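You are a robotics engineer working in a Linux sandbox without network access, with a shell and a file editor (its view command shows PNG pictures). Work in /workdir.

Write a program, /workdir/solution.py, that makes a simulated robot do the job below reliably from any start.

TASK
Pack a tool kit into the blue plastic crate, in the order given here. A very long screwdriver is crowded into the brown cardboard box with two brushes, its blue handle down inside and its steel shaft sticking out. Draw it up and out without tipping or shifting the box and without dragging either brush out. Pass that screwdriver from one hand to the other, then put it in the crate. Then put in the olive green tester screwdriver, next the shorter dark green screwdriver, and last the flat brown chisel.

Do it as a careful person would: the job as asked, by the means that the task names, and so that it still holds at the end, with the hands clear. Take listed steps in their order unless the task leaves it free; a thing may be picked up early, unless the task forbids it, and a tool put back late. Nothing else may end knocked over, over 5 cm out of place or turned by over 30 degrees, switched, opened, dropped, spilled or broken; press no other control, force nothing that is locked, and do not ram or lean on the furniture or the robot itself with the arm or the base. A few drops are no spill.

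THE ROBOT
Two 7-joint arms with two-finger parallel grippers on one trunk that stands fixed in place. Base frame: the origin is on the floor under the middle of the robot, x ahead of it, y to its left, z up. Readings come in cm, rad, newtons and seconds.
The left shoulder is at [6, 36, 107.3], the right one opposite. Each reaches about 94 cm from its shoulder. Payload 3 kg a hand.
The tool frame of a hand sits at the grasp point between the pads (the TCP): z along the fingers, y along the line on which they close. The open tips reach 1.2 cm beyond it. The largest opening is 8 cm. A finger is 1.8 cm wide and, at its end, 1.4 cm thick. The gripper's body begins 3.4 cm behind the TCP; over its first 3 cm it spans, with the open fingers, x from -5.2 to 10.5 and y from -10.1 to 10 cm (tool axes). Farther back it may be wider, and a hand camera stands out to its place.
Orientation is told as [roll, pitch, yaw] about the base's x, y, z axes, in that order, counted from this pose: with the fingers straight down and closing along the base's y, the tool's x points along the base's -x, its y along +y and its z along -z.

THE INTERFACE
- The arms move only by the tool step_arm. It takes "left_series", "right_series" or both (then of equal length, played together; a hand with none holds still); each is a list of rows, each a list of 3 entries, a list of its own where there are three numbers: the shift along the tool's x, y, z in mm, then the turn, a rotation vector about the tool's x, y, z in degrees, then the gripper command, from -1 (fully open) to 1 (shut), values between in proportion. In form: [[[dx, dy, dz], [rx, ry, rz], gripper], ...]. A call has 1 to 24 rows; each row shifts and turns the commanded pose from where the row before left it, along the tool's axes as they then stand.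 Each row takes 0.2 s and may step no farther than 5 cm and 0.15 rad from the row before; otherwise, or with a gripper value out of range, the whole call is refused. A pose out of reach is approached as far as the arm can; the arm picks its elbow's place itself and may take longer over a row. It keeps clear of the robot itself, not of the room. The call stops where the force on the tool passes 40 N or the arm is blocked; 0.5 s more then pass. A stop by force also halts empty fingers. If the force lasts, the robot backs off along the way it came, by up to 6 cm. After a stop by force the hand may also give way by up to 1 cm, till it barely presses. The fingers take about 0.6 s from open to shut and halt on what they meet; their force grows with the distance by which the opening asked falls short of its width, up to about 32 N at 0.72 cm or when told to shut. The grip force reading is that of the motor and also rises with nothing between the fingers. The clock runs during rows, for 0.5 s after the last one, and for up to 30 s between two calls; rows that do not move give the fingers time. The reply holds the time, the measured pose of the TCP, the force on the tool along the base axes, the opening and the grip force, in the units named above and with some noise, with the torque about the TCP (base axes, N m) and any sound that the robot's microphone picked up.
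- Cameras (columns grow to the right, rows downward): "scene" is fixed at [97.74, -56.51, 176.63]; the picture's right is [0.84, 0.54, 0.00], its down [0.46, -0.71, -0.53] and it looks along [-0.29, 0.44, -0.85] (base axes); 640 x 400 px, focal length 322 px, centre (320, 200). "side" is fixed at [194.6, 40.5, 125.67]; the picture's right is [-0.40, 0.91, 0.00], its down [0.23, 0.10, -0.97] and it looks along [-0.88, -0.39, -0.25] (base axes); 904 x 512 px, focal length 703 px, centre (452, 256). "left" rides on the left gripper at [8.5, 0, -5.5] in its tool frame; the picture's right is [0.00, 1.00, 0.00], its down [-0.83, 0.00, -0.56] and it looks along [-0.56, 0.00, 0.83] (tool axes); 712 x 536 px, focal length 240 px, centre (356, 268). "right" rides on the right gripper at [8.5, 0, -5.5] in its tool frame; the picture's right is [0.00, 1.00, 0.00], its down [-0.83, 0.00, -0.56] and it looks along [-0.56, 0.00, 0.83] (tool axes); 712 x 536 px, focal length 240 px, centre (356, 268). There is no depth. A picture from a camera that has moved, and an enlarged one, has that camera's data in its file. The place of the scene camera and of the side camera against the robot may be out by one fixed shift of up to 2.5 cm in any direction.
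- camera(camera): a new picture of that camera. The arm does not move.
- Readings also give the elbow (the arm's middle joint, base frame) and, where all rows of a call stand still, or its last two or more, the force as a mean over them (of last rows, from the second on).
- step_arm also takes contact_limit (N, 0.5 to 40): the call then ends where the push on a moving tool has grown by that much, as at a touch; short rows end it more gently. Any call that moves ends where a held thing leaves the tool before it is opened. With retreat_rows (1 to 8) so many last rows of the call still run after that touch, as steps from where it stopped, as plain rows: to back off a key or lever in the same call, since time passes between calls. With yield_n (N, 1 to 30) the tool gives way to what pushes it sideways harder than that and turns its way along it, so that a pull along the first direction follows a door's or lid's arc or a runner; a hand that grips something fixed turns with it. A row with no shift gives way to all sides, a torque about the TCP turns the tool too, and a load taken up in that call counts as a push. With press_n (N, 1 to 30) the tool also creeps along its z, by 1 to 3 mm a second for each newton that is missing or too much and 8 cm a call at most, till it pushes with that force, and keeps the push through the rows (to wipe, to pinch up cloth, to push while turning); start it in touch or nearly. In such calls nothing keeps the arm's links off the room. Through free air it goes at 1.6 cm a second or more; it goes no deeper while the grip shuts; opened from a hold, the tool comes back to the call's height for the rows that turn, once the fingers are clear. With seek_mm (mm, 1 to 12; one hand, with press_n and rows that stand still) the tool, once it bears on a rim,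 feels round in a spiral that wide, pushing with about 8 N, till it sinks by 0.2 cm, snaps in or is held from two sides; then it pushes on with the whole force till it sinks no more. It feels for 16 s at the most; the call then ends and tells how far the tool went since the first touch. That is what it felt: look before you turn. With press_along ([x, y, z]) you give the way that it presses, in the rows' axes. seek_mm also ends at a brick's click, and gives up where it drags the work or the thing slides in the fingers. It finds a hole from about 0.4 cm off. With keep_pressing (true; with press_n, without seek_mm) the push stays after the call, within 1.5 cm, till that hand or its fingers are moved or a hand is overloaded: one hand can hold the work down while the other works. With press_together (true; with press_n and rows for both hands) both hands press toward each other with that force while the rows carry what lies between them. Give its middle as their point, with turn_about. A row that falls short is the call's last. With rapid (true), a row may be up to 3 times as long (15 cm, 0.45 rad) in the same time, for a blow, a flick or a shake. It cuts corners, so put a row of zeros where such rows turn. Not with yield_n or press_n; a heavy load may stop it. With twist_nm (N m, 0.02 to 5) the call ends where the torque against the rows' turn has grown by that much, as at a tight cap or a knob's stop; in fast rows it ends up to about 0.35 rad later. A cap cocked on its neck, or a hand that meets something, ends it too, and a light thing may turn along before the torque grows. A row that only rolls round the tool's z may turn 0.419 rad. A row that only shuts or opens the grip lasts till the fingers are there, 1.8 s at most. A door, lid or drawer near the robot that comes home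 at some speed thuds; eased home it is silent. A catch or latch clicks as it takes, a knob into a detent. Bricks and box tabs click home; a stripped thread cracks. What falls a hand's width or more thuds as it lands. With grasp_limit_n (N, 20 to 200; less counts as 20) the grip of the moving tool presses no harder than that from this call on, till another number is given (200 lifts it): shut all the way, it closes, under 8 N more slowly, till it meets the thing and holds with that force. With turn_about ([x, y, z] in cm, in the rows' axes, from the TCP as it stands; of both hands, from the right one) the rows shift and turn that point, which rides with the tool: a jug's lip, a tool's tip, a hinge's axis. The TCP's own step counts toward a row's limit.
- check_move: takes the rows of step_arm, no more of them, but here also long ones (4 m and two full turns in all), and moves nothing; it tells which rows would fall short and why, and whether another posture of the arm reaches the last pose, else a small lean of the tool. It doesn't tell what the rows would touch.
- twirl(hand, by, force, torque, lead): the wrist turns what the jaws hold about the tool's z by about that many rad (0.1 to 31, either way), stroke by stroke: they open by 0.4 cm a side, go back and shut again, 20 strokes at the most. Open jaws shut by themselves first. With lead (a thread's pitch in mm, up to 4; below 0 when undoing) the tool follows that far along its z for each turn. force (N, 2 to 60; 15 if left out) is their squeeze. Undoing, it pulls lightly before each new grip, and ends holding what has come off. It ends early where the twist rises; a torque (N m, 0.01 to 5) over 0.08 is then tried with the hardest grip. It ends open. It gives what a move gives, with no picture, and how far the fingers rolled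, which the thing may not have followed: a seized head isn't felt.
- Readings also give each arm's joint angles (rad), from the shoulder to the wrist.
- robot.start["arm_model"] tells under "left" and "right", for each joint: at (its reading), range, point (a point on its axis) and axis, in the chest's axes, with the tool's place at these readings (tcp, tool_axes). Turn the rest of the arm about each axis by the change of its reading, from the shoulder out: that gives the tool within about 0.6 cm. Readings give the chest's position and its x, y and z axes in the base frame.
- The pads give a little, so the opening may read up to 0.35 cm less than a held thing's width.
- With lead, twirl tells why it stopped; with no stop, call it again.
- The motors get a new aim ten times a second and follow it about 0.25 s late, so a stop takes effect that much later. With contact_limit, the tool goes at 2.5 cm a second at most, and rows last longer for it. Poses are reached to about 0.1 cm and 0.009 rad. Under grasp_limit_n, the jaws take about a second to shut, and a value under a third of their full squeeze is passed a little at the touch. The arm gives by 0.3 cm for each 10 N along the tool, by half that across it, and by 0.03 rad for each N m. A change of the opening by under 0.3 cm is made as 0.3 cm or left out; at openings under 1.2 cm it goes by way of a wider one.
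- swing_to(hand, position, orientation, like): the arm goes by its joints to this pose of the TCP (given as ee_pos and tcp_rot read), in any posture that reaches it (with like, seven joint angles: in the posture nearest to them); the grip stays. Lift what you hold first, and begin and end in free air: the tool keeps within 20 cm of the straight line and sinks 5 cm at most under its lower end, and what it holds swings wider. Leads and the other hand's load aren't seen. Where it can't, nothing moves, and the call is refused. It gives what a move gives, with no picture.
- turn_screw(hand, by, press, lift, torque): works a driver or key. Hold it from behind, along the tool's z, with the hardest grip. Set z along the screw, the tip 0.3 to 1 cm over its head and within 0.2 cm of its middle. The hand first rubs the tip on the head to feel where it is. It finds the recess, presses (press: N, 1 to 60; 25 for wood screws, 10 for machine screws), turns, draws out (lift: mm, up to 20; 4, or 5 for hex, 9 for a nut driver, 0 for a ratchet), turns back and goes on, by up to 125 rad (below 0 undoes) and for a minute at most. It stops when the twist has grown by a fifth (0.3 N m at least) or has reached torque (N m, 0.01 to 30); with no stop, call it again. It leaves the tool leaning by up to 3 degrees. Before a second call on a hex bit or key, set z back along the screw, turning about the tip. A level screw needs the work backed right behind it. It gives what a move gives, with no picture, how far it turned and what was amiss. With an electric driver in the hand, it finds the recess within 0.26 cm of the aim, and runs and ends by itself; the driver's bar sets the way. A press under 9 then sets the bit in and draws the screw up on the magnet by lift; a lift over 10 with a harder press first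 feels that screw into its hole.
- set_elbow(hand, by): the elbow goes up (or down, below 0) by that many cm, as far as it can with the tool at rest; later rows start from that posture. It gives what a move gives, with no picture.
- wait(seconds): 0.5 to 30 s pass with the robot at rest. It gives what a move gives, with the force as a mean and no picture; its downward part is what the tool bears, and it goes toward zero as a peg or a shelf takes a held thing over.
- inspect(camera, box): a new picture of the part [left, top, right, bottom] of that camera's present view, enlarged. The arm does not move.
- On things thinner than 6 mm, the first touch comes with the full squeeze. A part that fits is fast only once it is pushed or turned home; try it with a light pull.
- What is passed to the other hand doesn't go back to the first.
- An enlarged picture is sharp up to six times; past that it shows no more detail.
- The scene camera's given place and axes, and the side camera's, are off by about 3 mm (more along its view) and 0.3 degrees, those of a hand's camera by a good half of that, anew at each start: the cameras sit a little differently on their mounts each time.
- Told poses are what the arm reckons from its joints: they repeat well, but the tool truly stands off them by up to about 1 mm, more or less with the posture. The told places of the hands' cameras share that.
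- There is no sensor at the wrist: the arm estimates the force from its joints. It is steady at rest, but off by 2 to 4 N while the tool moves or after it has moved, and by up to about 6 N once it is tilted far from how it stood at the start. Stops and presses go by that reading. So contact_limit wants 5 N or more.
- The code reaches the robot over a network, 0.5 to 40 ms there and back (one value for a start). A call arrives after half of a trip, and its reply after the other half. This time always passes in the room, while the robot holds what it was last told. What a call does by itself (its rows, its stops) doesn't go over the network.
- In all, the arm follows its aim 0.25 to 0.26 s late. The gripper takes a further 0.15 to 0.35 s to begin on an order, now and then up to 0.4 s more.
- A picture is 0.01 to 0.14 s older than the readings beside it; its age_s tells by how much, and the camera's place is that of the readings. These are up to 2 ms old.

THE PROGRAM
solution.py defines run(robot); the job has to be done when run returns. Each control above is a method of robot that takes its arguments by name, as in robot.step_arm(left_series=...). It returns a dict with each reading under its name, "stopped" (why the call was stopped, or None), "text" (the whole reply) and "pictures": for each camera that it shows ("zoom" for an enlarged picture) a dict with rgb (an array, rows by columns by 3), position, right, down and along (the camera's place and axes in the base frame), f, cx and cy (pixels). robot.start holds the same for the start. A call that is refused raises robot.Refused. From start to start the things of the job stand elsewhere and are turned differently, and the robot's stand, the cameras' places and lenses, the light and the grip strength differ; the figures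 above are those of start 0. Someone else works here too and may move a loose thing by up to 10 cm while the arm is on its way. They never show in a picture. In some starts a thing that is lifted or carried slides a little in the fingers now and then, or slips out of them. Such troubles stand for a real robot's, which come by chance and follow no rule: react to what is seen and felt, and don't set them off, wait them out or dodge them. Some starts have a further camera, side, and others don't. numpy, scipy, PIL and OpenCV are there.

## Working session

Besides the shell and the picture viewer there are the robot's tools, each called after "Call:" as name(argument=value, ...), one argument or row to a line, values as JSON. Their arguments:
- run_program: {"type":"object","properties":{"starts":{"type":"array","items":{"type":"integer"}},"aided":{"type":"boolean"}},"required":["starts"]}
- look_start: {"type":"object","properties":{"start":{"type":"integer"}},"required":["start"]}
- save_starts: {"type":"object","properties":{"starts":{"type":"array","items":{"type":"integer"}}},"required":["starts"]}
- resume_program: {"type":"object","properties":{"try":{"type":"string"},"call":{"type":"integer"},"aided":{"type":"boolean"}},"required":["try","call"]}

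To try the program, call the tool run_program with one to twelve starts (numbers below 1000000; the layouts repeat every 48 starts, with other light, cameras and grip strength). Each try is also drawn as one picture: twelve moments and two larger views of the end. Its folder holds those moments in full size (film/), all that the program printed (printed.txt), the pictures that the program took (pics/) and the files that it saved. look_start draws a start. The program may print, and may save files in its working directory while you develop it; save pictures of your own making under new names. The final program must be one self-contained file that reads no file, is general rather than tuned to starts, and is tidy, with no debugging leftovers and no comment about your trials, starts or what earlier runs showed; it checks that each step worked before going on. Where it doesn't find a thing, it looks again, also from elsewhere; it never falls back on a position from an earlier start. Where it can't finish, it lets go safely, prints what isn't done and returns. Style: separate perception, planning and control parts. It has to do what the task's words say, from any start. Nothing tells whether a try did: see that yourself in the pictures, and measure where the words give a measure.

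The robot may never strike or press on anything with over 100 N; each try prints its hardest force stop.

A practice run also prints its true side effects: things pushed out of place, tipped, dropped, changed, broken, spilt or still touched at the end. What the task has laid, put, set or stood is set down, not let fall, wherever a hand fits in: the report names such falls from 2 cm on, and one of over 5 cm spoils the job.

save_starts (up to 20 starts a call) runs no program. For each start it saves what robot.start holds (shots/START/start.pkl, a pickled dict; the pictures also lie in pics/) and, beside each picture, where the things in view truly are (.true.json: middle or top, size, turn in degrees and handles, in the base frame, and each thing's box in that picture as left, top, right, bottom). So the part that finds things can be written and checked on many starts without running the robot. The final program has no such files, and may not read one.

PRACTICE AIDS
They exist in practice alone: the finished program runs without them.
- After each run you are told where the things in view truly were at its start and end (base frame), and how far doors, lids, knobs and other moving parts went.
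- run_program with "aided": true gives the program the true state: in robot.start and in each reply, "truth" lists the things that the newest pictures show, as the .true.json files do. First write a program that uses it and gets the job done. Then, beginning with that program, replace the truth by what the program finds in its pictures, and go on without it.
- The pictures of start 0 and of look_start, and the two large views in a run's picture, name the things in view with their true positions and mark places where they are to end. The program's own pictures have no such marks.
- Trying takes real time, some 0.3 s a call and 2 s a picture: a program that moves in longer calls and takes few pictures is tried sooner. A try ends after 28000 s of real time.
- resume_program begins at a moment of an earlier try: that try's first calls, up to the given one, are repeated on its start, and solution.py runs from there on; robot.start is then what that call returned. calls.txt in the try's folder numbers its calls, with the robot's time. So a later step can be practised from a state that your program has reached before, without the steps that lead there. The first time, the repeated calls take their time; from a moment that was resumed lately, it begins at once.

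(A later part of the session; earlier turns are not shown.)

```bash
cd /workdir && cat src/b_perception.py | sed -n 380,710p
```

```text
def level_freedoms(T, along, across, turn):
    forward = spin(EZ, heading(T))
    return [np.r_[forward[:, 0] * along, 0, 0, 0], np.r_[forward[:, 1] * across, 0, 0, 0],
            np.r_[0, 0, 0, EZ * turn]]


def crate_outline(T, eye):
    """The crate's outer edges as they stand against the bench: the rim's, or the foot's."""
    local_eye = (eye - T[:3, 3]) @ T[:3, :3]
    points, normals = [], []
    for axis, side in itertools.product((0, 1), (-1, 1)):
        outward, along = np.eye(3)[axis] * side, np.eye(3)[1 - axis]
        half = CRATE_SIZE[axis] / 2
        if local_eye @ outward - half < 0.04 * (local_eye[2] - CRATE_SIZE[2]):
            middle = outward * half + EZ * (CRATE_SIZE[2] - 0.4)
        else:
            middle = outward * (half - 0.3) + 0.4 * EZ
        line = middle + np.linspace(-1, 1, 20)[:, None] * along * (CRATE_SIZE[1 - axis] / 2 - 3.5)
        across = unit(np.cross(along, line - local_eye))
        points.append(line)
        normals.append(across * np.sign(across @ outward)[:, None])
    return Outline(carry(T, np.vstack(points)), np.vstack(normals) @ T[:3, :3].T,
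                   np.repeat(np.arange(4), 20), np.ones(80, bool))


def crate_match(views, T, masks=None):
    """How well the crate fits at T; 0 if too little of it is in view."""
    match, _ = outline_match(views, masks or [view.clear for view in views], crate_outline, "blue", T, 0.55)
    ends, sides = ([m for k, m in match.items() if k // 2 == axis] for axis in (0, 1))
    return min(np.mean(ends), np.mean(sides)) if ends and sides else 0.0


def fit_crate(views, T, rise=0.0):
    """The crate's pose near T, its height free by rise, and how well it fits."""
    freedoms = level_freedoms(T, 2.0, 2.0, 0.08) + [np.r_[EZ * rise, 0, 0, 0]]
    T = fit_outline(views, [view.clear for view in views], crate_outline, "blue", T, T[:3, 3], freedoms, (2.0, 1.5))
    return T, crate_match(views, T)


def seek_crate(view, T, span, turn=0.0, rise=0.0):
    """The crate's pose within a span and a turn of T, and how well it fits."""
    shifts = np.linspace(-span, span, int(span) + 1)
    starts = [T @ pose(spin(EZ, yaw), (x, y, 0)) for x, y, yaw
              in zip(*combinations(shifts, shifts, np.linspace(-turn, turn, int(turn / 0.06) + 1)))]
    starts.sort(key=lambda start: -crate_match([view], start))
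    return max((fit_crate([view], start, rise) for start in starts[:12]), key=lambda fit: fit[1])


def follow_crate(view, earlier, T):
    """The crate's new pose if it has left the pose T, at which an earlier view of the same camera shows it."""
    masks = [view.clear * earlier.clear]
    if crate_match([view], T, masks) >= crate_match([earlier], T, masks) - 0.3:
        return None
    moved, match = seek_crate(view, T, 11, 0.36)
    fresh = match > max(0.5, crate_match([earlier], moved, masks) + 0.3)
    return moved if fresh and np.dot(gap(moved, T), (1, 20)) > 1.5 else None


def box_outline(T, eye):
    """The box's edges that an eye sees: those against the background, and the near ones of its rim."""
    half = BOX_SIZE / 2
    local_eye = (eye - T[:3, 3]) @ T[:3, :3] - half * EZ
    points, normals = [], []
    for k, first, second in itertools.product(range(3), (-1, 1), (-1, 1)):
        along, *faces = np.roll(np.eye(3), -k, 0) * [[1], [first], [second]]
        outward = sum(faces)
        facing = np.sum(faces @ (local_eye - outward * half) > 0)
        if facing == 1 or (facing == 2 and outward[2] > 0):
            line = (outward + np.linspace(-0.85, 0.85, 14)[:, None] * along) * half
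            across = unit(np.cross(along, line - local_eye))
            points.append(line + half * EZ)
            normals.append(across * np.sign(across @ outward)[:, None])
    parts = np.repeat(np.arange(len(points)), 14)
    return Outline(carry(T, np.vstack(points)), np.vstack(normals) @ T[:3, :3].T, parts, np.zeros(len(parts), bool))


def fit_box(views, T):
    """The box's pose near T."""
    return fit_outline(views, [view.clear for view in views], box_outline, "brown", T, T[:3, 3],
                       level_freedoms(T, 1.5, 1.5, 0.12), (2.0, 1.0))


def end_on(eye, tool, T):
    """Whether an eye sees a tool's handle so nearly from one end that its place along the axis is lost."""
    return abs(unit(tool.point(T, tool.handle / 2) - eye) @ T[:3, 0]) > 0.8


def tool_outline(tool):
    """A function that gives a tool's outline. Its parts: the two sides, the ends, the shaft."""
    s = np.linspace(0.4, tool.handle - 0.3, 22)
    if not tool.flat:
        s = np.r_[s, np.linspace(tool.handle + 0.8, tool.length - 0.6, 10 + int(tool.length / 3))]
    widening = (tool.radius(s + 0.2) - tool.radius(s - 0.2)) / 0.4

    def outline(T, eye):
        axis = T[:3, 0]
        centres = tool.point(T, np.r_[s, 0, tool.handle]) + T[:3, 2] * tool.lying * tool.flat
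        rays = unit(centres - eye)
        across = unit(np.cross(axis, rays))
        ahead = np.cross(rays, across)
        spoke = T[:3, 1] * np.sign(across @ T[:3, 1])[:, None] if tool.flat else across
        points, normals, parts = [], [], []
        for part, side in enumerate((-1, 1)):
            points.append(centres[:-2] + side * spoke[:-2] * tool.radius(s)[:, None])
            normals.append(unit(side * across[:-2] - ahead[:-2] * widening[:, None]))
            parts.append(np.where(s < tool.handle, part, 3))
        for k, side, radius in ((-2, -1, tool.radius(0)), (-1, 1, tool.radius(tool.handle))):
            if end_on(eye, tool, T):
                continue
            bulge = 0 if tool.flat else radius * abs(rays[k] @ axis)
            spread = np.linspace(-0.6, 0.6, 6)[:, None] * spoke[k] * radius
            points.append(centres[k] + side * ahead[k] * bulge + spread)
            normals.append(np.tile(side * ahead[k], (6, 1)))
            parts.append(np.full(6, 2))
        parts = np.concatenate(parts)
        return Outline(np.vstack(points), np.vstack(normals), parts, (parts < 3) & (not tool.flat))

    return outline


@dataclass
class Sighting:
    pose: np.ndarray
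    score: float      # how well the part in view fits, in outline and in colour
    edges: float      # how well its outline alone fits
    shown: float      # the share of the outline that is in view
    shaft: float = 0  # how plainly its shaft is seen


def skin_match(view, mask, tool, T):
    """How well the colour inside a tool's outline fits. A flat tool's may fade along it, but not be mottled."""
    along, across = combinations(np.linspace(0.1, 0.9, 12) * tool.handle, np.array([-0.5, 0, 0.5]) * tool.radius(2.0))
    pixels = view.project(tool.point(T, along) + np.outer(across, T[:3, 1]) + T[:3, 2] * tool.lying * tool.flat)
    seen = sample(mask, pixels) > 0.99
    if seen.sum() < 6:
        return 1.0
    colours, along = sample(view.log, pixels)[seen], along[seen]
    share = colour_match(colours, tool.colour).mean()
    if not tool.flat:
        return ramp(share, 0.3, 0.7)
    mottling = colours.mean(1) - np.polyval(np.polyfit(along, colours.mean(1), 1), along)
    return ramp(share, 0.5, 0.9) * (1 - ramp(mottling.std(), 0.1, 0.18) / 2)


def even_ground(view, tool, T):
    """How alike the ground is on the two sides of a tool's shaft; it differs beside a mere border."""
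    shaft = tool.point(T, np.linspace(tool.handle + 0.8, tool.length - 0.6, 12))
    across = 0.7 * unit(np.cross(T[:3, 0], shaft - view.eye))
    left, right = sample(view.log, view.project(np.array([shaft - across, shaft + across])))
    return ramp(contrast(left - right), 1.1, 0.4).mean()


def fit_tool(view, mask, tool, T, freedoms, reaches, pivot):
    outline = tool_outline(tool)
    T = fit_outline([view], [mask], outline, tool.colour, T, pivot, freedoms, reaches)
    match, shown = outline_match([view], [mask], outline, tool.colour, T, 0.2)
    if not match:
        return Sighting(T, 0.0, 0.0, 0.0)
    tint = skin_match(view, mask, tool, T)
    edges = np.mean(list(match.values()))
    shaft = tint * match[3] * even_ground(view, tool, T) if 3 in match else 0.0
    return Sighting(T, tint * (edges + min(match.values())) / 2, edges, shown, shaft)


def as_seen(tool, in_crate):
    """The tool with the colour that tells it from the ground that it lies on."""
    return replace(tool, colour="deep blue") if in_crate and tool.colour == "blue" else tool


def fit_lying(view, mask, room, tool, T):
    freedoms = level_freedoms(T, 0.0 if end_on(view.eye, tool, T) else 1.6, 1.0, 2.5 / tool.length)
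    return fit_tool(view, mask, as_seen(tool, room.in_crate(tool.point(T))), T, freedoms, (1.6, 0.8, 0.4),
                    tool.point(T, tool.handle / 2))


# ---- finding the tools ------------------------------------------------------

def handle_guesses(tool, view, mask, chart, z):
    """Middles and headings of the tool, from patches of its handle's colour."""
    patch = chart.warp(view, colour_match(view.log, tool.colour) * mask, z) > 0.5
    patch = cv2.morphologyEx(patch.astype(np.uint8), cv2.MORPH_CLOSE, np.ones((3, 3)))
    patch = cv2.morphologyEx(patch, cv2.MORPH_OPEN, np.ones((3, 3)))
    count, labels, stats, _ = cv2.connectedComponentsWithStats(patch)
    share = stats[:, cv2.CC_STAT_AREA] * chart.cell ** 2 / (tool.handle * 2 * tool.radius(tool.handle / 2))
    fitting = [k for k in range(1, count) if 0.25 < share[k] < 2.5]
    for k in sorted(fitting, key=lambda k: abs(np.log(share[k])))[:3]:
        points = chart.place(np.argwhere(labels == k)[:, ::-1])
        axis = np.linalg.eigh(np.cov(points.T))[1][:, 1]
        for way in (axis, -axis):
            yield points.mean(0) + way * (tool.length - tool.handle) / 2, np.arctan2(way[1], way[0])


def bar_guesses(tool, view, mask, chart, z):
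    """Middles and headings of the tool, from calm rectangles of its size with edges all round."""
    layers = np.dstack([chart.warp(view, view.log, z), chart.warp(view, mask, z)])
    length, half = int(tool.length / chart.cell), round(tool.radius(0) / chart.cell)
    side = int(np.hypot(*chart.size))
    found = []
    for degrees in range(0, 180, 3):
        turn = cv2.getRotationMatrix2D((chart.size[0] / 2, chart.size[1] / 2), degrees, 1)
        turn[:, 2] += (side - np.array(chart.size)) / 2
        turned = cv2.warpAffine(layers, turn, (side, side))
        steps = []
        for axis, window in ((0, (5, 1)), (1, (1, 5))):
            smooth = cv2.blur(turned, window)
            before, after = np.roll(smooth, 1, axis), np.roll(smooth, -1, axis)
            step = np.sqrt(cv2.transform((after - before) ** 2, np.float32([[1, 1, 1, 0]])))
            steps.append(step / (step + 0.12) * (np.minimum(before[..., 3], after[..., 3]) > 0.99))
        lines, ends = cv2.blur(steps[0], (length, 1)), cv2.blur(steps[1], (1, 2 * half))
        ridge, ends = cv2.dilate(lines, np.ones((3, 1))), cv2.dilate(ends, np.ones((1, 3)))
        score = np.minimum(np.roll(ridge, half, 0), np.roll(ridge, -half, 0))
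        score += 0.4 * np.minimum(np.roll(ends, length // 2, 1), np.roll(ends, -(length // 2), 1))
        score -= 0.5 * (ridge + np.roll(lines, 2 * half, 0) + np.roll(lines, -2 * half, 0))
        _, top, _, cell = cv2.minMaxLoc(score)
        found.append((top, chart.place(cv2.invertAffineTransform(turn) @ (*cell, 1)), np.radians(degrees)))
    chosen = []
    for _, middle, yaw in sorted(found, key=lambda row: -row[0]):
        if len(chosen) < 5 and all(np.linalg.norm(middle - other) > 2.5 for other, _ in chosen):
            chosen.append((middle, yaw))
    return chosen


def search_chart(view, mask, room, centre, span):
    """A chart of the part of the bench within span of the centre that a view shows, or None."""
    coarse = Chart(np.asarray(centre[:2]) - span, np.asarray(centre[:2]) + span, 1.0)
    points = coarse.points(room.level)
    points = points[(coarse.warp(view, mask, room.level) > 0.99) & (room.inland(points) > -4)]
    return Chart(points.min(0)[:2] - 1, points.max(0)[:2] + 1, 0.15) if len(points) > 20 else None


def could_lie(room, tool, T):
    """Whether a tool at T would lie neither through the crate's wall nor where another tool does."""
    inside = room.in_crate(tool.point(T, np.linspace(0, tool.length, 20)))
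    spine = tool.point(T, np.linspace(0, tool.handle, 7))
    return inside.all() == inside.any() and np.median(room.tool_distance(spine, tool)) > 0.2


def sight_tool(views, room, tool, centre, span):
    """Sightings of a tool that lies on the bench or in the crate, the best first."""
    sightings = []
    for view in views:
        mask = view.open_to_bench(room)
        chart = search_chart(view, mask, room, centre, span)
        if chart is None:
            continue
        guess = bar_guesses if tool.flat else handle_guesses
        z = room.floor(centre) + tool.lying * (1 + tool.flat)
        for looks in dict.fromkeys([tool, as_seen(tool, True)]):
            for middle, yaw in guess(looks, view, mask, chart, z):
                T = tool.lying_at(middle, yaw, room.floor(np.r_[middle, 0]))
                if room.inland(middle) > -2 and not end_on(view.eye, tool, T):
                    sightings.append(fit_lying(view, mask, room, tool, T))
    sightings = [s for s in sightings if s.shown > 0.4 and could_lie(room, tool, s.pose)]
    return sorted(sightings, key=lambda s: -s.score * min(s.shown + 0.3, 1) - s.shaft)


def sight_again(view, room, tool, T):
    """Sightings of a tool that is expected at T; the one there comes first if it is sure."""
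    there = fit_lying(view, view.open_to_bench(room), room, tool, T)
    if there.edges > SURE_EDGES and there.shown > 0.6 and not tool.flat:
        return [replace(there, score=there.edges)]
    if there.score > SURE_SCORE and there.shown > 0.15:
        return [there]
    others = sight_tool([view], room, tool, tool.point(T), 17)
    return sorted(others + [there] * bool(there.shown > 0.15), key=lambda s: -s.score - s.shaft)


def fit_standing(views, room, tool, T):
    """Fits a tool that stands on its butt in the box to the end of its shaft."""
    def outline(at, eye):
        line = tool_outline(tool)(at, eye)
        bare = local_axes(line.points, at)[0] > tool.length - BARE_SHAFT
        return Outline(*(column[bare] for column in astuple(line)))

    masks = [view.clear for view in views]
    freedoms = [np.kron(size, T[:3, axis]) for axis in (1, 2) for size in ((1.2, 0), (0, 0.1))]
    T = fit_outline(views, masks, outline, tool.colour, T, tool.point(T, tool.length - BARE_SHAFT / 2),
                    freedoms, (1.6, 0.8, 0.4))
    match, shown = outline_match(views, masks, outline, tool.colour, T, 0.2)
    score = sum(match.values())
    return Sighting(shifted(T, T[:3, 0] * (room.level + tool.radius(0) - T[2, 3]) / T[2, 0]), score, score, shown)


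def sight_standing(views, room, tool):
    """Sightings of a tool that sticks out of the box, from the lines out of it that run through clutter."""
    if room.box is None:
        return []
    rng, half = np.random.default_rng(0), BOX_SIZE[:2] / 2 - BOX_WALL
    butts, rims = (carry(room.box, np.c_[rng.uniform(-half, half, (100000, 2)), np.full(100000, z)])
                   for z in (tool.radius(0), BOX_SIZE[2]))
    axes = unit(rims - butts)
    shafts = butts + axes * np.linspace(tool.length - BARE_SHAFT, tool.length - 1, 9)[:, None, None]
    misses = np.minimum(room.clutter_distance(shafts), 2).mean(0)
    sightings = []
    for k in np.argsort(misses)[:8]:
        if misses[k] < 1.0:
            rot = spin(EZ, np.arctan2(axes[k, 1], axes[k, 0])) @ spin(EY, -np.arcsin(axes[k, 2]))
            sightings.append(fit_standing(views, room, tool, pose(rot, butts[k])))
    return sorted(sightings, key=lambda s: -s.score)


def unchanged(view, earlier, points):
    """Whether two views of a fixed camera show the same at those of the points that both have in sight."""
    pixels = view.project(points)
    pixels = pixels[sample(view.clear * earlier.clear, pixels) > 0.99]
    return len(pixels) < 50 or np.corrcoef([sample(v.log, pixels).ravel() for v in (view, earlier)])[0, 1] > 0.7


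def sight_held(view, hold, tcp):
    """A sighting, in a view from the side, of a held tool that may have slid or swung between the fingers."""
    tool, expected, closing = hold.tool, tcp @ hold.grip, tcp[:3, 1]
    step = 1.6 / hold.lever
    slides, swings = combinations(np.arange(-5, 6) * 2.0, np.arange(-int(0.9 / step), int(0.9 / step) + 1) * step)
    oddness = np.hypot(slides / 2.5, swings / 0.25)
    best, best_merit = None, -np.inf
    for k in np.argsort(oddness):
        if best and best_merit > SURE_SCORE and oddness[k] > 0.6:
            break
        T = pose(spin(closing, swings[k]), tcp[:3, 3]) @ shifted(expected, expected[:3, 0] * slides[k] - tcp[:3, 3])
        freedoms = [np.r_[T[:3, 0] * 1.5, 0, 0, 0], np.r_[np.cross(T[:3, 0], closing) * 0.8, 0, 0, 0],
                    np.r_[0, 0, 0, closing * step]]
        sighting = fit_tool(view, view.clear, tool, T, freedoms, (1.5, 0.7, 0.4), tcp[:3, 3])
        merit = sighting.score * min(sighting.shown / 0.3, 1) - 0.02 * oddness[k]
        if merit > best_merit:
            best, best_merit = sighting, merit
    return best
```

```bash
cd /workdir && ls -t dev | head -30 && cat dev/picreplay.py && cat dev/replay.py && cat dev/x_log.py && ls runs | tail -30
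```

```text
m1.png
core.py
t_tint2.py
t_tint.py
x_resurvey.py
t_flip.py
t_sight.py
fake.py
t_box.py
boxtruth.pkl
x_settle.py
picreplay.py
solution_038.py
t_c.py
t_n.py
t_r3.py
t_r2.py
t_r.py
t_43.py
t_31.py
x_log.py
t_ch.py
t_st.py
t_35.py
cloud.py
t_34.py
x_inbox.py
x_force.py
x_only.py
t_again.py
"""rebuild views from a try's pics/ folder"""
import sys,json,glob,os
sys.path.insert(0,'/workdir/dev')
from replay import *
from PIL import Image
def pic(f):
    j=json.load(open(f[:-4]+'.json')); j['rgb']=np.array(Image.open(f).convert('RGB')); return j
def tcp_of(j):
    r,d,a=(np.array(j[k]) for k in('right','down','along'))
    B=np.c_[r,d,a]; Bt=np.c_[[0,1,0],[-0.83,0,-0.56],[-0.56,0,0.83]]
    R=Rotation.from_matrix(B@np.linalg.inv(Bt)).as_matrix()
    return pose(R,np.array(j['position'])-R@[8.5,0,-5.5])
def hview(f,cast=0.0,opening=8.0):
    j=pic(f); v=View(j,cast); v.blank_hand(tcp_of(j),opening); return v
def survey(run):
    d=f'/workdir/runs/{run}/pics/'
    casts={h:colour_cast(hview(d+f'000_{h}.png')) for h in SIDE}
    views={h:[hview(f,casts[h]) for f in sorted(glob.glob(d+f'*_{h}.png'))[1:6]] for h in SIDE}
    for h in SIDE:
        for k,v in enumerate(views[h]):
            o=tcp_of(pic(sorted(glob.glob(d+f'*_{OTHER[h]}.png'))[1+k]))
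            v.blank_balls(v.clear,place_balls(o,HAND))
    points,colours=zip(*(stereo_cloud(c[-1],c[:-1]) for c in views.values()))
    return casts,views,np.vstack(points),build_room(np.vstack(points),np.vstack(colours),views['left'][::2]+views['right'][-1:])
"""helpers to replay rec.pkl perception records"""
import sys,pickle,glob
sys.path.insert(0,'/workdir/dev')
import core
from core import *
np.set_printoptions(precision=2,suppress=True,linewidth=200)
TOOLS={t.name:t for t in KIT}
def mkview(d):
    v=View.__new__(View); v.rgb=cv2.imdecode(d['rgb'],1); v.eye,v.matrix,v.focal=d['eye'],d['matrix'],d['focal']; v.size=v.rgb.shape[1::-1]
    v.log=np.log(cv2.GaussianBlur(v.rgb.astype(np.float32),(0,0),0.7)+12)-d['cast']
    v.clear=np.unpackbits(d['clear'])[:v.rgb.shape[0]*v.rgb.shape[1]].reshape(v.rgb.shape[:2]).astype(np.float32); return v
def load(run):
    rec=pickle.load(open(f'/workdir/runs/{run}/rec.pkl','rb')); r=[x for x in rec if x[0]=='room'][-1]
    room=Room(r[1],r[2],r[3],r[4],r[5].astype(float)); return rec,room
def setroom(room,d):
    room.relevel(d['level']-room.level); room.crate=d['crate'].copy(); room.tools={TOOLS[k]:T for k,T in d['tools'].items()}
def overlay(view,tool,T,mask=None,col=(255,0,255),im=None):
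    if im is None:
        im=view.rgb.copy(); 
        if mask is not None: im[mask<0.5]=im[mask<0.5]//2+40
    for p in view.project(tool_outline(tool)(T,view.eye).points):
        if np.abs(p).max()<3000: cv2.circle(im,(int(p[0]),int(p[1])),1,col,-1)
    return im
def save(ims,cols=2,name='/workdir/dev/m1.png',scale=1):
    ims=[cv2.resize(i,(int(712*scale),int(536*scale)),interpolation=cv2.INTER_AREA) for i in ims]
    while len(ims)%cols: ims.append(ims[0]*0)
    cv2.imwrite(name,np.vstack([np.hstack(ims[k:k+cols]) for k in range(0,len(ims),cols)])[...,::-1])
import pickle as _pk, time as _tm, functools as _ft, traceback as _tb
np.set_printoptions(precision=2, suppress=True, linewidth=200)
_print = print
_LOG = []
def print(*a):
    _LOG.append(" ".join(str(x) for x in a))
    if not str(a[0]).startswith((" ", "==")): _print("t%.0f" % _S["t"], *a)
_S = {"n": 0, "rec": [], "truth": None}
class _Proxy:
    def __init__(s, r): s._r = r; s.start = r.start; _S["truth"] = r.start.get("truth"); _S["t"] = r.start["t"]
    def __getattr__(s, name):
        f = getattr(s._r, name)
        if name == "Refused": return f
        def call(**kw):
            r = f(**kw); _S["n"] += 1
            if r.get("truth"): _S["truth"] = r["truth"]
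            if "t" in r: _S["t"] = r["t"]
            if name == "step_arm":
                for h in SIDE:
                    if h + "_series" in kw:
                        print("    #%d t%.0f %s %dr%s" % (_S["n"], r["t"], h[0], len(kw[h + "_series"]), " c" if "contact_limit" in kw else ""),
                              r[h + "_ee_pos"], np.round(r[h + "_tcp_rot"], 2), "w", r[h + "_gripper_width"], "F", r[h + "_ft_force"], (r["stopped"] or "")[:110],
                              [l[:200] for l in r["text"].splitlines() if "sound" in l.lower() or "heard" in l.lower() or "out of reach" in l] or "")
                        if "contact_limit" not in kw and hasattr(_S.get("rig"), "arms") and len(kw[h + "_series"]) > 3:
                            T = pose(Rotation.from_euler("xyz", r[h + "_tcp_rot"]).as_matrix() @ FINGERS_DOWN, r[h + "_ee_pos"])
                            _S["rec"].append(("posture", h, T, r[h + "_joint angles"], r[h + "_elbow"]))
            elif name in ("camera", "inspect"): print("    #%d %s" % (_S["n"], name), kw)
            else: print("    #%d %s" % (_S["n"], name), kw, r["stopped"])
            return r
        return call
def _slim(v):
    return dict(eye=v.eye, matrix=v.matrix, focal=v.focal, rgb=cv2.imencode(".png", v.rgb)[1], clear=np.packbits(v.clear > 0), cast=getattr(v, "cast", 0))
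_vi = View.__init__
def _vinit(self, picture, cast=0.0): _vi(self, picture, cast); self.cast = cast
View.__init__ = _vinit
def _true(tool):
    for t in _S["truth"] or []:
        n = t["name"]
        if (n == "screwdriver" and tool is (LONG if t["size"][0] > 20 else SHORT)) or (n == "tester screwdriver" and tool is TESTER) or (n == "cold chisel" and tool is CHISEL):
            return t["centre"], t["yaw"], t["tilt"]
def _wrap(owner, name, after=None):
    f = owner[name] if isinstance(owner, dict) else getattr(owner, name)
    @_ft.wraps(f)
    def g(*a, **k):
        t0 = _tm.process_time()
        if after is None: print("==", name, *[x.name for x in a if isinstance(x, Tool)])
        out = f(*a, **k)
        if after: after(out, _tm.process_time() - t0, *a, **k)
        return out
    if isinstance(owner, dict): owner[name] = g
    else: setattr(owner, name, g)
def _desc(tool, s): return "%s %.0f s%.2f e%.2f v%.2f" % (tool.point(s.pose), np.degrees(heading(s.pose)), s.score, s.edges, s.shown)
def _a_sight(out, dt, views, room, tool, centre, span, expected=None):
    print("  sight", tool.name, " | ".join(_desc(tool, s) for s in out[:3]), "true", _true(tool), "%.1fs" % dt)
    _S["rec"].append(("sight", [_slim(v) for v in views], dict(level=room.level, crate=room.crate.copy(), tools={t.name: T.copy() for t, T in room.tools.items()}), tool.name, centre, span, expected, _true(tool)))
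def _a_again(out, dt, view, room, tool, T):
    print("  again", tool.name, " | ".join(_desc(tool, s) for s in out[:3]), "expected", tool.point(T), "true", _true(tool), "%.1fs" % dt)
    _S["rec"].append(("again", [_slim(view)], dict(level=room.level, crate=room.crate.copy(), tools={t.name: T.copy() for t, T in room.tools.items()}), tool.name, T, _true(tool)))
_wrap(globals(), "sight_again", _a_again)
def _a_held(out, dt, view, hold, tcp, *a):
    views = [view]
    if out is not None: print("  held", hold.tool.name, "expected", hold.tool.point(tcp @ hold.grip), "seen", _desc(hold.tool, out), "turn %.1f" % np.degrees(gap(out.pose, tcp @ hold.grip)[1]), "true", _true(hold.tool), "%.1fs" % dt)
    _S["rec"].append(("held", [_slim(v) for v in views], hold.hand, hold.tool.name, hold.grip.copy(), tcp, _true(hold.tool)))
_ll = Job.last_look
def _last_look(self, hand, tool, T):
    f = globals()["fit_lying"]
    def g(view, mask, room, tool, T):
        out = f(view, mask, room, tool, T)
        print("  last", tool.name, _desc(tool, out), "expected", tool.point(T), "true", _true(tool))
        _S["rec"].append(("last", [_slim(view)], dict(level=room.level, crate=room.crate.copy(), tools={t.name: T.copy() for t, T in room.tools.items()}), tool.name, T, _true(tool)))
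        return out
    globals()["fit_lying"] = g
    try: return _ll(self, hand, tool, T)
    finally: globals()["fit_lying"] = f
Job.last_look = _last_look
def _a_room(room, dt, *a):
    print("  room level %.2f crate" % room.level, room.crate[:2, 3], "%.1f" % np.degrees(heading(room.crate)), "box", None if room.box is None else (room.box[:2, 3], round(np.degrees(heading(room.box)))), len(room.clutter), "%.0fs" % dt)
    _S["rec"].append(("room", room.level, room.outline, room.crate.copy(), None if room.box is None else room.box.copy(), room.clutter.astype(np.float32)))
_wrap(globals(), "sight_tool", _a_sight); _wrap(globals(), "sight_held", _a_held); _wrap(globals(), "build_room", _a_room)
def _a_stand(out, dt, views, room, tool, T):
    print("  standing", _desc(tool, out), "axis", out.pose[:3, 0], "true", _true(tool), "%.1fs" % dt)
    if _S.get("stood") is not views[0]: _S["rec"].append(("standing", [_slim(v) for v in views], T, _true(tool)))
    _S["stood"] = views[0]
_wrap(globals(), "fit_standing", _a_stand)
def _a_same(out, dt, view, earlier, points):
    pixels = view.project(points); pixels = pixels[sample(view.clear * earlier.clear, pixels) > 0.99]
    print("  unchanged", out, len(pixels), len(pixels) > 5 and np.corrcoef([sample(v.log, pixels).ravel() for v in (view, earlier)])[0, 1])
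_wrap(globals(), "unchanged", _a_same)
for _n in ("fetch", "draw_out", "push", "untangle", "hand_over", "stow", "lay_nearer", "recover", "finish"): _wrap(Job, _n)
_wrap(Planner, "search", lambda out, dt, s, c, b, what, *h: print("  plan", what, out[0], "cost %.1f %.1fs" % (out[1], dt)))
_wrap(Planner, "nudge", lambda out, dt, *a: print("  plan nudge", out.hand, out.way, "%.1fs" % dt))
_wrap(Planner, "route", lambda out, dt, s, hand, *a: print("  route", hand, len(out), "%.1fs" % dt))
def _a_moved(out, dt, job):
    print("  crate moved", out, "%.1fs" % dt, "match %.2f" % _S.get("match", -1), [(t["name"], t.get("centre")) for t in _S["truth"] or [] if t["name"] in ("box", "plastic crate")])
_wrap(Job, "crate_moved", _a_moved); _wrap(globals(), "crate_match", lambda out, dt, *a: _S.update(match=out))
_wrap(Rig, "__init__", lambda out, dt, s, r: _S.update(rig=s))
_run = run
def run(robot):
    try: _run(_Proxy(robot))
    except Exception: print(_tb.format_exc())
    _pk.dump(_S["rec"], open("rec.pkl", "wb"))
    open("log.txt", "w").write("\n".join(_LOG) + "\n")
042_start1003
042_start1013
043_start1001
043_start1003
043_start1011
043_start1013
044_start1025
044_start1026
044_start1027
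044_start1028
044_start1029
044_start1030
044_start1031
044_start1032
044_start1033
044_start1034
044_start1035
044_start1036
045_start1037
045_start1038
045_start1039
045_start1040
045_start1041
045_start1042
045_start1043
045_start1044
045_start1045
045_start1046
045_start1047
045_start1048
```

```bash
cd /workdir && cat src/a_models.py
```

```text
"""Packs a tool kit into the blue crate with two arms.

Parts: geometry and models, perception, planning, control, and the job itself.
Lengths are in cm, angles in rad, poses are 4x4 matrices in the base frame.
"""
import itertools
from collections import Counter, defaultdict
from contextlib import suppress
from dataclasses import astuple, dataclass, replace

import cv2
import numpy as np
from scipy import ndimage, spatial
from scipy.sparse import csgraph
from scipy.spatial.transform import Rotation

# =============================================================================
# Geometry and models
# =============================================================================

EX, EY, EZ = np.eye(3)
FINGERS_DOWN = np.diag([-1.0, 1.0, -1.0])
OTHER = {"left": "right", "right": "left"}
SIDE = {"left": 1.0, "right": -1.0}

CRATE_SIZE = np.array([40.0, 30.0, 17.0])
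CRATE_WALL = 1.9
CRATE_FLOOR = 1.2
BOX_SIZE = np.array([17.0, 13.0, 15.0])
BOX_WALL = 0.5

FULL_OPENING = 8.0
TIP_REACH = 1.2
PAD_HALF_WIDTH = 0.9
PAD_THICKNESS = 1.4
CAMERA_PLACE = np.array([8.5, 0.0, -5.5])
CAMERA_AIM = np.array([-0.56, 0.0, 0.83])


class Setback(Exception):
    """A step did not work; the job may look again and retry it."""


class Halt(Exception):
    """The job cannot go on."""


def dot(a, b):
    return np.einsum("...k,...k->...", a, b)[..., None]


def unit(v):
    return v / np.maximum(np.sqrt(dot(v, v)), 1e-9)


def wrap(angle):
    return (angle + np.pi) % (2 * np.pi) - np.pi


def spin(axis, angle=1.0):
    """Rotation matrices about an axis, or from rotation vectors."""
    vec = np.asarray(axis, float) * np.asarray(angle, float)[..., None]
    return Rotation.from_rotvec(vec.reshape(-1, 3)).as_matrix().reshape(vec.shape + (3,))


def pose(rot=np.eye(3), pos=(0.0, 0.0, 0.0)):
    rot, pos = np.asarray(rot, float), np.asarray(pos, float)
    out = np.zeros(np.broadcast_shapes(rot.shape[:-2], pos.shape[:-1]) + (4, 4))
    out[..., :3, :3], out[..., :3, 3], out[..., 3, 3] = rot, pos, 1.0
    return out


def shifted(T, by):
    return pose(T[..., :3, :3], T[..., :3, 3] + by)


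def inverse(T):
    return np.linalg.inv(T)


def carry(T, points):
    """Points (m, 3) of the frame(s) T, told in the outer frame."""
    return points @ np.swapaxes(T[..., :3, :3], -1, -2) + T[..., None, :3, 3]


def heading(T):
    return np.arctan2(T[..., 1, 0], T[..., 0, 0])


def gap(A, B):
    """Distance and angle between two poses."""
    turn = Rotation.from_matrix(A[:3, :3].T @ B[:3, :3]).magnitude()
    return np.linalg.norm(A[:3, 3] - B[:3, 3]), turn


def hand_pose(pos, yaw=0.0, pitch=0.0):
    return pose(spin(EZ, yaw) @ spin(EY, pitch) @ FINGERS_DOWN, pos)


def coordinates(T):
    """A hand's pose as position, tilt (two numbers) and yaw; paths are straight in these."""
    tilt = unit(np.cross(-EZ, T[:3, 2])) * np.arccos(np.clip(-T[2, 2], -1, 1))
    return np.r_[T[:3, 3], tilt[:2], heading(spin(-tilt) @ T[:3, :3] @ FINGERS_DOWN)]


def from_coordinates(c):
    return pose(spin(c[..., [3, 4, 5]] * (1, 1, 0)) @ spin(EZ, c[..., 5]) @ FINGERS_DOWN, c[..., :3])


def leg_size(a, b):
    """The distance and, at most, the angle between two sets of coordinates."""
    step = b - a
    turn = np.linalg.norm(step[..., 3:5], axis=-1) + np.abs(step[..., 5])
    return np.stack([np.linalg.norm(step[..., :3], axis=-1), turn], -1)


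def combinations(*axes):
    """Every combination of the values, as one flat array for each axis."""
    return [g.ravel() for g in np.meshgrid(*axes, indexing="ij")]


def corners(low, high):
    return np.array(list(itertools.product(*zip(low, high))), float)


def chain(a, b, radius, step=None):
    """Balls (x, y, z, radius) that fill a rod from a to b."""
    a, b = np.asarray(a, float), np.asarray(b, float)
    count = int(np.ceil(np.linalg.norm(b - a) / (step or max(radius, 0.8)))) + 1
    return np.c_[np.linspace(a, b, count), np.full(count, radius)]


def finger_balls():
    """The shut fingers, in the tool frame."""
    balls = []
    for side, x in itertools.product((-1, 1), (-0.3, 0.3)):
        balls.append(chain((x, side * 0.7, 0.5), (x, side * 0.7, -0.6), 0.7, 1.1))
        balls.append(chain((x, side * 1.4, -1.5), (x, side * 1.9, -3.0), 0.8, 1.6))
    return np.vstack(balls)


def palm_balls():
    """The gripper's body, its camera and the flange, in the tool frame."""
    balls = [chain((0, -8, z), (0, 8, z), 2.3) for z in (-5.8, -8.2, -10.6)]
    balls += [chain((0, -4, z), (0, 4, z), 3.1) for z in (-6.7, -9.0)]
    for x in (-1.0, 1.0):
        balls.append(chain((x, -9, -4.6), (x, 9, -4.6), 1.2, 1.5))
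        for y in (-1.0, 1.0):
            balls.append(chain((x, 9.1 * y, -6.0), (x, 9.1 * y, -11.7), 1.2, 1.5))
        balls.append(chain((-4.2, x, -5.3), (-4.2, x, -7.6), 1.05))
    balls.append(chain((8.7, 0, -5.8), (8.8, 0, -6.4), 2.0))
    balls.append(chain((7.0, 0, -7.2), (3.0, 0, -9.2), 0.9, 1.5))
    balls.append(chain((0, -6.8, -13), (0, 6.8, -13), 2.7))
    balls.append(chain((0, 0, -13.2), (0, 0, -24), 4.7, 2.7))
    return np.vstack(balls)


FINGERS = len(finger_balls())
HAND = np.vstack([finger_balls(), palm_balls()])


def hand_balls(opening):
    """The fingers, then the palm, in the tool frame."""
    spread = np.zeros(HAND.shape)
    spread[:FINGERS, 1] = np.sign(HAND[:FINGERS, 1]) / 2
    return HAND + spread * np.asarray(opening)[..., None, None]


def place_balls(T, balls):
    """Balls (m, 4) of the frame(s) T, told in the outer frame."""
    mapping = np.zeros(T.shape[:-2] + (5, 4))
    mapping[..., [0, 1, 2, 4], :3], mapping[..., 3, 3] = np.swapaxes(T[..., :3, :], -1, -2), 1.0
    return np.concatenate([balls, np.ones_like(balls[..., :1])], -1) @ mapping


def fingertip_depth(rot, opening):
    """How far the fingertips reach below the TCP when the hand is turned by rot."""
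    x, y, z = np.moveaxis(rot[..., 2, :], -1, 0)
    return PAD_HALF_WIDTH * np.abs(x) + (opening / 2 + PAD_THICKNESS) * np.abs(y) - TIP_REACH * z


class Arm:
    """The posture that an arm takes, with its elbow up, for poses of its hand."""
    FOLDED = 34.0
    ELBOW = -4

    def __init__(self, hand, model, chest):
        points = carry(chest, np.array(model["point"]))
        axes = np.array(model["axis"]) @ chest[:3, :3].T
        tcp = chest @ pose(np.array(model["tool_axes"]).T, model["tcp"])
        self.inward = SIDE[hand]
        self.shoulder, elbow, wrist = points[[1, 3, 4]]
        self.upper, self.fore = np.linalg.norm([elbow - self.shoulder, wrist - elbow], axis=1)
        self.crank = np.arccos(abs(unit(wrist - elbow) @ axes[4]))
        x, y, z = (wrist - tcp[:3, 3]) @ tcp[:3, :3]
        self.back, self.aside = -z, np.hypot(x, y)
        low, high = model["range"][6]
        way = np.sign(axes[6] @ tcp[:3, 2])
        self.roll_middle = np.arctan2(y, x) - way * ((low + high) / 2 - model["at"][6])
        self.roll_range = (high - low) / 2

    def posture(self, T):
        """The balls of the arm, and how far it is from the limits of reach, roll and wrist (cm)."""
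        z = T[..., :3, 2]
        neck = T[..., :3, 3] - z * self.back
        forearm = line = unit(neck - self.shoulder)
        flex = np.inf
        for _ in range(4):
            lead = forearm + 0.1 * line
            offset = unit(z * dot(lead, z) - lead)
            wrist = neck + offset * self.aside
            span = np.linalg.norm(wrist - self.shoulder, axis=-1, keepdims=True)
            line = (wrist - self.shoulder) / span
            up = unit(EZ - line * line[..., 2:])
            bend = np.arccos(np.clip((self.fore ** 2 + span ** 2 - self.upper ** 2) / (2 * self.fore * span), -1, 1))
            forearm = line * np.cos(bend + self.crank) - up * np.sin(bend + self.crank)
            flex = np.minimum(flex, dot(np.cross(z, forearm), np.cross(line, up)))
        elbow = wrist - self.fore * (line * np.cos(bend) - up * np.sin(bend))
        hinge = np.cross(offset, z)
        bulge = hinge * self.inward
        roll = np.arctan2(dot(offset, T[..., :3, 1]), dot(offset, T[..., :3, 0]))
        limits = np.concatenate([np.minimum(2 * (self.upper + self.fore - span), (span - self.FOLDED) / 4),
                                 10 * (self.roll_range - np.abs(wrap(roll - self.roll_middle))) - 1.5,
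                                 10 * flex - 2.3], -1)
        rods = ((neck, wrist, 4.8, 4), (wrist - bulge * 0.8, wrist + bulge * 8, 4.9, 5),
                (wrist + bulge * 8 - forearm * 4, wrist + bulge * 5 - forearm * 18, 4.7, 4),
                (wrist - forearm * 20, wrist - forearm * 34, 6.2, 4), (elbow, self.shoulder, 9.0, 4))
        centres = np.concatenate([np.linspace(a, np.broadcast_to(b, a.shape), n, axis=-2) for a, b, _, n in rods], -2)
        radii = np.concatenate([np.full(n, radius) for _, _, radius, n in rods])
        return np.concatenate([centres, np.broadcast_to(radii[:, None], centres.shape[:-1] + (1,))], -1), limits

    def body(self, T, opening=FULL_OPENING):
        """The balls of the hand and the arm."""
        return np.concatenate([place_balls(T, hand_balls(opening)), self.posture(T)[0]], -2)


@dataclass(frozen=True)
class Tool:
    """A tool of the kit. Its frame sits on its axis at the butt, x toward the tip."""
    name: str
    colour: str
    profile: tuple      # (distance from the butt, half width)
    handle: float       # length of the coloured part
    lying: float        # height of the butt's axis when the tool lies
    slope: float        # dip of the axis toward the tip when it lies
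    balance: float      # distance of the centre of mass from the butt
    grips: tuple        # stretches (from, to, width) at which it may be held
    flat: bool = False

    @property
    def length(self):
        return self.profile[-1][0]

    def radius(self, s):
        return np.interp(s, *zip(*self.profile))

    def grip_near(self, s):
        """The nearest place to s at which the tool may be held, and its width there."""
        start, end, width = np.array(self.grips).T
        stretch = np.searchsorted((end[:-1] + start[1:]) / 2, s)
        return np.clip(s, start[stretch], end[stretch]), width[stretch]

    def imbalance(self, s):
        """A cost for holding the tool at s; far from its centre of mass it sags between the fingers."""
        lever = np.abs(s - self.balance)
        return 4 * (lever / self.length) ** 2 + (lever / 9) ** 4

    def pushed(self, T, point, push):
        """The pose of the lying tool once a point of it has been pushed; it pivots where it rubs most."""
        arm = point - self.point(T, 0.7 * self.balance)
        turn = np.cross(arm, push)[..., 2] / ((0.42 * self.handle) ** 2 + dot(arm, arm)[..., 0])
        return pose(spin(EZ, np.arctan(turn)), point + push) @ pose(T[:3, :3], T[:3, 3] - point)

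    def distance(self, T, points):
        """Signed distance of points to the tool at the pose T."""
        x, y, z = local_axes(points, T)
        s = np.clip(x, 0, self.length)
        return np.sqrt((x - s) ** 2 + y * y + z * z) - self.radius(s)

    def balls(self):
        s = np.linspace(0, self.length, int(self.length / 0.9))
        r = np.full_like(s, self.lying) if self.flat else self.radius(s)
        s = np.clip(s, r, self.length - r)
        offsets = (-1, 1) if self.flat else (0,)
        return np.vstack([np.c_[s, k * (self.radius(s) - r), 0 * s, r] for k in offsets])

    def lying_at(self, middle, yaw, level):
        """The pose of the tool lying on a level with its middle over (x, y)."""
        rot = spin(EZ, yaw) @ spin(EY, self.slope)
        butt = np.asarray(middle)[..., :2] - rot[..., :2, 0] * self.length / 2
        return pose(rot, np.concatenate([butt, np.full_like(butt[..., :1], level + self.lying)], -1))

    def point(self, T, s=None):
        """The point of the axis at s from the butt; the middle if s is left out."""
        s = self.length / 2 if s is None else np.asarray(s)[..., None]
        return T[..., :3, 3] + T[..., :3, 0] * s


LONG = Tool("long screwdriver", "blue",
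            ((0, 1.05), (0.5, 1.52), (1.3, 1.52), (2.0, 1.15), (6.8, 1.55), (7.9, 1.05),
             (8.9, 1.2), (9.4, 0.95), (9.8, 0.7), (9.9, 0.33), (36.8, 0.33)),
            9.4, 1.65, 0.035, 11.0, ((2.4, 5.9, 2.9), (12.0, 28.0, 0.65)))
TESTER = Tool("tester screwdriver", "olive",
              ((0, 0.42), (0.3, 0.68), (4.6, 0.7), (5.2, 0.46), (5.9, 0.56), (6.4, 0.3),
               (6.5, 0.18), (11.8, 0.18)), 6.4, 0.71, 0.0, 4.0, ((1.5, 4.2, 1.35),))
SHORT = Tool("short screwdriver", "green",
             ((0, 0.45), (0.3, 0.72), (4.0, 0.76), (4.6, 0.5), (5.2, 0.62), (5.6, 0.35),
              (5.7, 0.17), (10.2, 0.17)), 5.6, 0.76, 0.0, 3.3, ((1.4, 3.6, 1.45),))
CHISEL = Tool("chisel", "brown", ((0, 1.05), (10.2, 1.05)), 10.2, 0.55, 0.0, 5.1,
              ((3.0, 7.2, 2.15),), flat=True)
KIT = (LONG, TESTER, SHORT, CHISEL)


@dataclass
class Hold:
    """A tool in a hand; grip is the tool's pose in the hand's frame."""
    hand: str
    tool: Tool
    grip: np.ndarray

    @property
    def place(self):
        """How far from the butt the fingers hold the tool."""
        return -dot(self.grip[..., :3, 3], self.grip[..., :3, 0])[..., 0]

    @property
    def width(self):
        return self.tool.grip_near(self.place)[1]

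    @property
    def lever(self):
        """How far the tool's farther end is from the fingers."""
        return np.maximum(self.place, self.tool.length - self.place)

    def balls(self, tcp, swing=0.0):
        """The tool's balls, swollen by what a swing about the fingers would sweep."""
        balls = place_balls(tcp @ self.grip, self.tool.balls())
        if swing:
            balls[..., 3] += swing * np.linalg.norm(balls[..., :3] - tcp[..., None, :3, 3], axis=-1)
        return balls

    def ends(self):
        return self.tool.point(self.grip, [0, self.tool.length])


def local_axes(points, T):
    """The x, y and z of points in the frame T."""
    local = T[:3, :3].T @ points.reshape(-1, 3).T - (T[:3, 3] @ T[:3, :3])[:, None]
    return local.astype(np.float32).reshape((3,) + points.shape[:-1])


def corner_distance(a, b):
    """Signed distance to the region in which two signed distances are both negative."""
    return np.sqrt(np.maximum(a, 0) ** 2 + np.maximum(b, 0) ** 2) + np.minimum(np.maximum(a, b), 0)


def block_distance(points, T, size, wall=np.inf):
    """Signed distance to a block that stands on the origin of T, or to its four walls."""
    x, y, z = local_axes(points, T)
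    x, y = np.abs(x) - float(size[0] / 2), np.abs(y) - float(size[1] / 2)
    return corner_distance(np.maximum(corner_distance(x, y), -np.maximum(x, y) - wall), z - float(size[2]))


def within(points, T, size, margin=0.0):
    """Whether points lie over the footprint of a block."""
    x, y, _ = local_axes(points, T)
    return (np.abs(x) < size[0] / 2 + margin) & (np.abs(y) < size[1] / 2 + margin)


class Room:
    """What is known of the bench and of the things on it."""
    CELL = 0.6

    def __init__(self, level, outline, crate, box, clutter):
        self.level, self.outline, self.crate, self.box = level, outline, crate, box
        self.tools = {}
        self.origin = np.array([*outline.min(0) - 5, level])
        self.set_clutter(clutter)

    def set_clutter(self, points):
        """Enters the points that fill all other things, and works out the distances to them."""
        shape = np.ceil(np.array([*np.ptp(self.outline, axis=0) + 10, 50]) / self.CELL).astype(int)
        free = np.ones(shape, bool)
        cells = np.round((points - self.origin) / self.CELL).astype(int)
        free[tuple(cells[((cells > 0) & (cells < shape - 1)).all(1)].T)] = False
        self.clutter, self.field = points, np.full(shape, 99, np.float32)
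        if not free.all():
            self.field[:] = ndimage.distance_transform_edt(free, self.CELL)

    def clutter_distance(self, points):
        cells = (local_axes(points, pose(pos=self.origin)) / self.CELL + 0.5).astype(int)
        return self.field.take(np.ravel_multi_index(cells, self.field.shape, mode="clip"))

    def distance(self, points):
        """Distance to the crate's walls, the box and the clutter."""
        out = np.minimum(self.clutter_distance(points), block_distance(points, self.crate, CRATE_SIZE, CRATE_WALL))
        if self.box is not None:
            out = np.minimum(out, block_distance(points, self.box, BOX_SIZE))
        return out

    def over_box(self, points, margin=0.0):
        return self.box is not None and within(points, self.box, BOX_SIZE, margin)

    def box_contents(self):
        """Points of the things that stick out of the box."""
        return self.clutter[self.over_box(self.clutter, 8) & (self.clutter[:, 2] > self.level + BOX_SIZE[2])]

    def relevel(self, by):
        """Raises the bench with all that is on it."""
        self.level += by
        self.origin[2] += by
        for T in (self.crate, self.box, *self.tools.values()):
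            if T is not None:
                T[2, 3] += by

    def move_crate(self, T):
        """Puts the crate at a new pose, with the tools that are in it."""
        for tool, lying in self.tools.items():
            if self.in_crate(tool.point(lying)):
                self.tools[tool] = T @ inverse(self.crate) @ lying
        self.crate = T

    def tool_distance(self, points, but):
        """Distance to the tools that lie about, all but one."""
        out = np.full(points.shape[:-1], 99.0)
        for tool, T in self.tools.items():
            if tool is not but:
                out = np.minimum(out, tool.distance(T, points))
        return out

    def in_crate(self, points):
        return within(points, self.crate, CRATE_SIZE, -CRATE_WALL / 2)

    def floor(self, points):
        """Height of the surface under the points."""
        return self.level + CRATE_FLOOR * self.in_crate(points)

    def inland(self, points):
        """How far the points lie inside the bench's edge."""
        edges = unit(np.roll(self.outline, -1, 0) - self.outline)
        normals = np.c_[-edges[:, 1], edges[:, 0]]
        return (points[..., :2] @ normals.T - (self.outline * normals).sum(1)).min(-1)
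```

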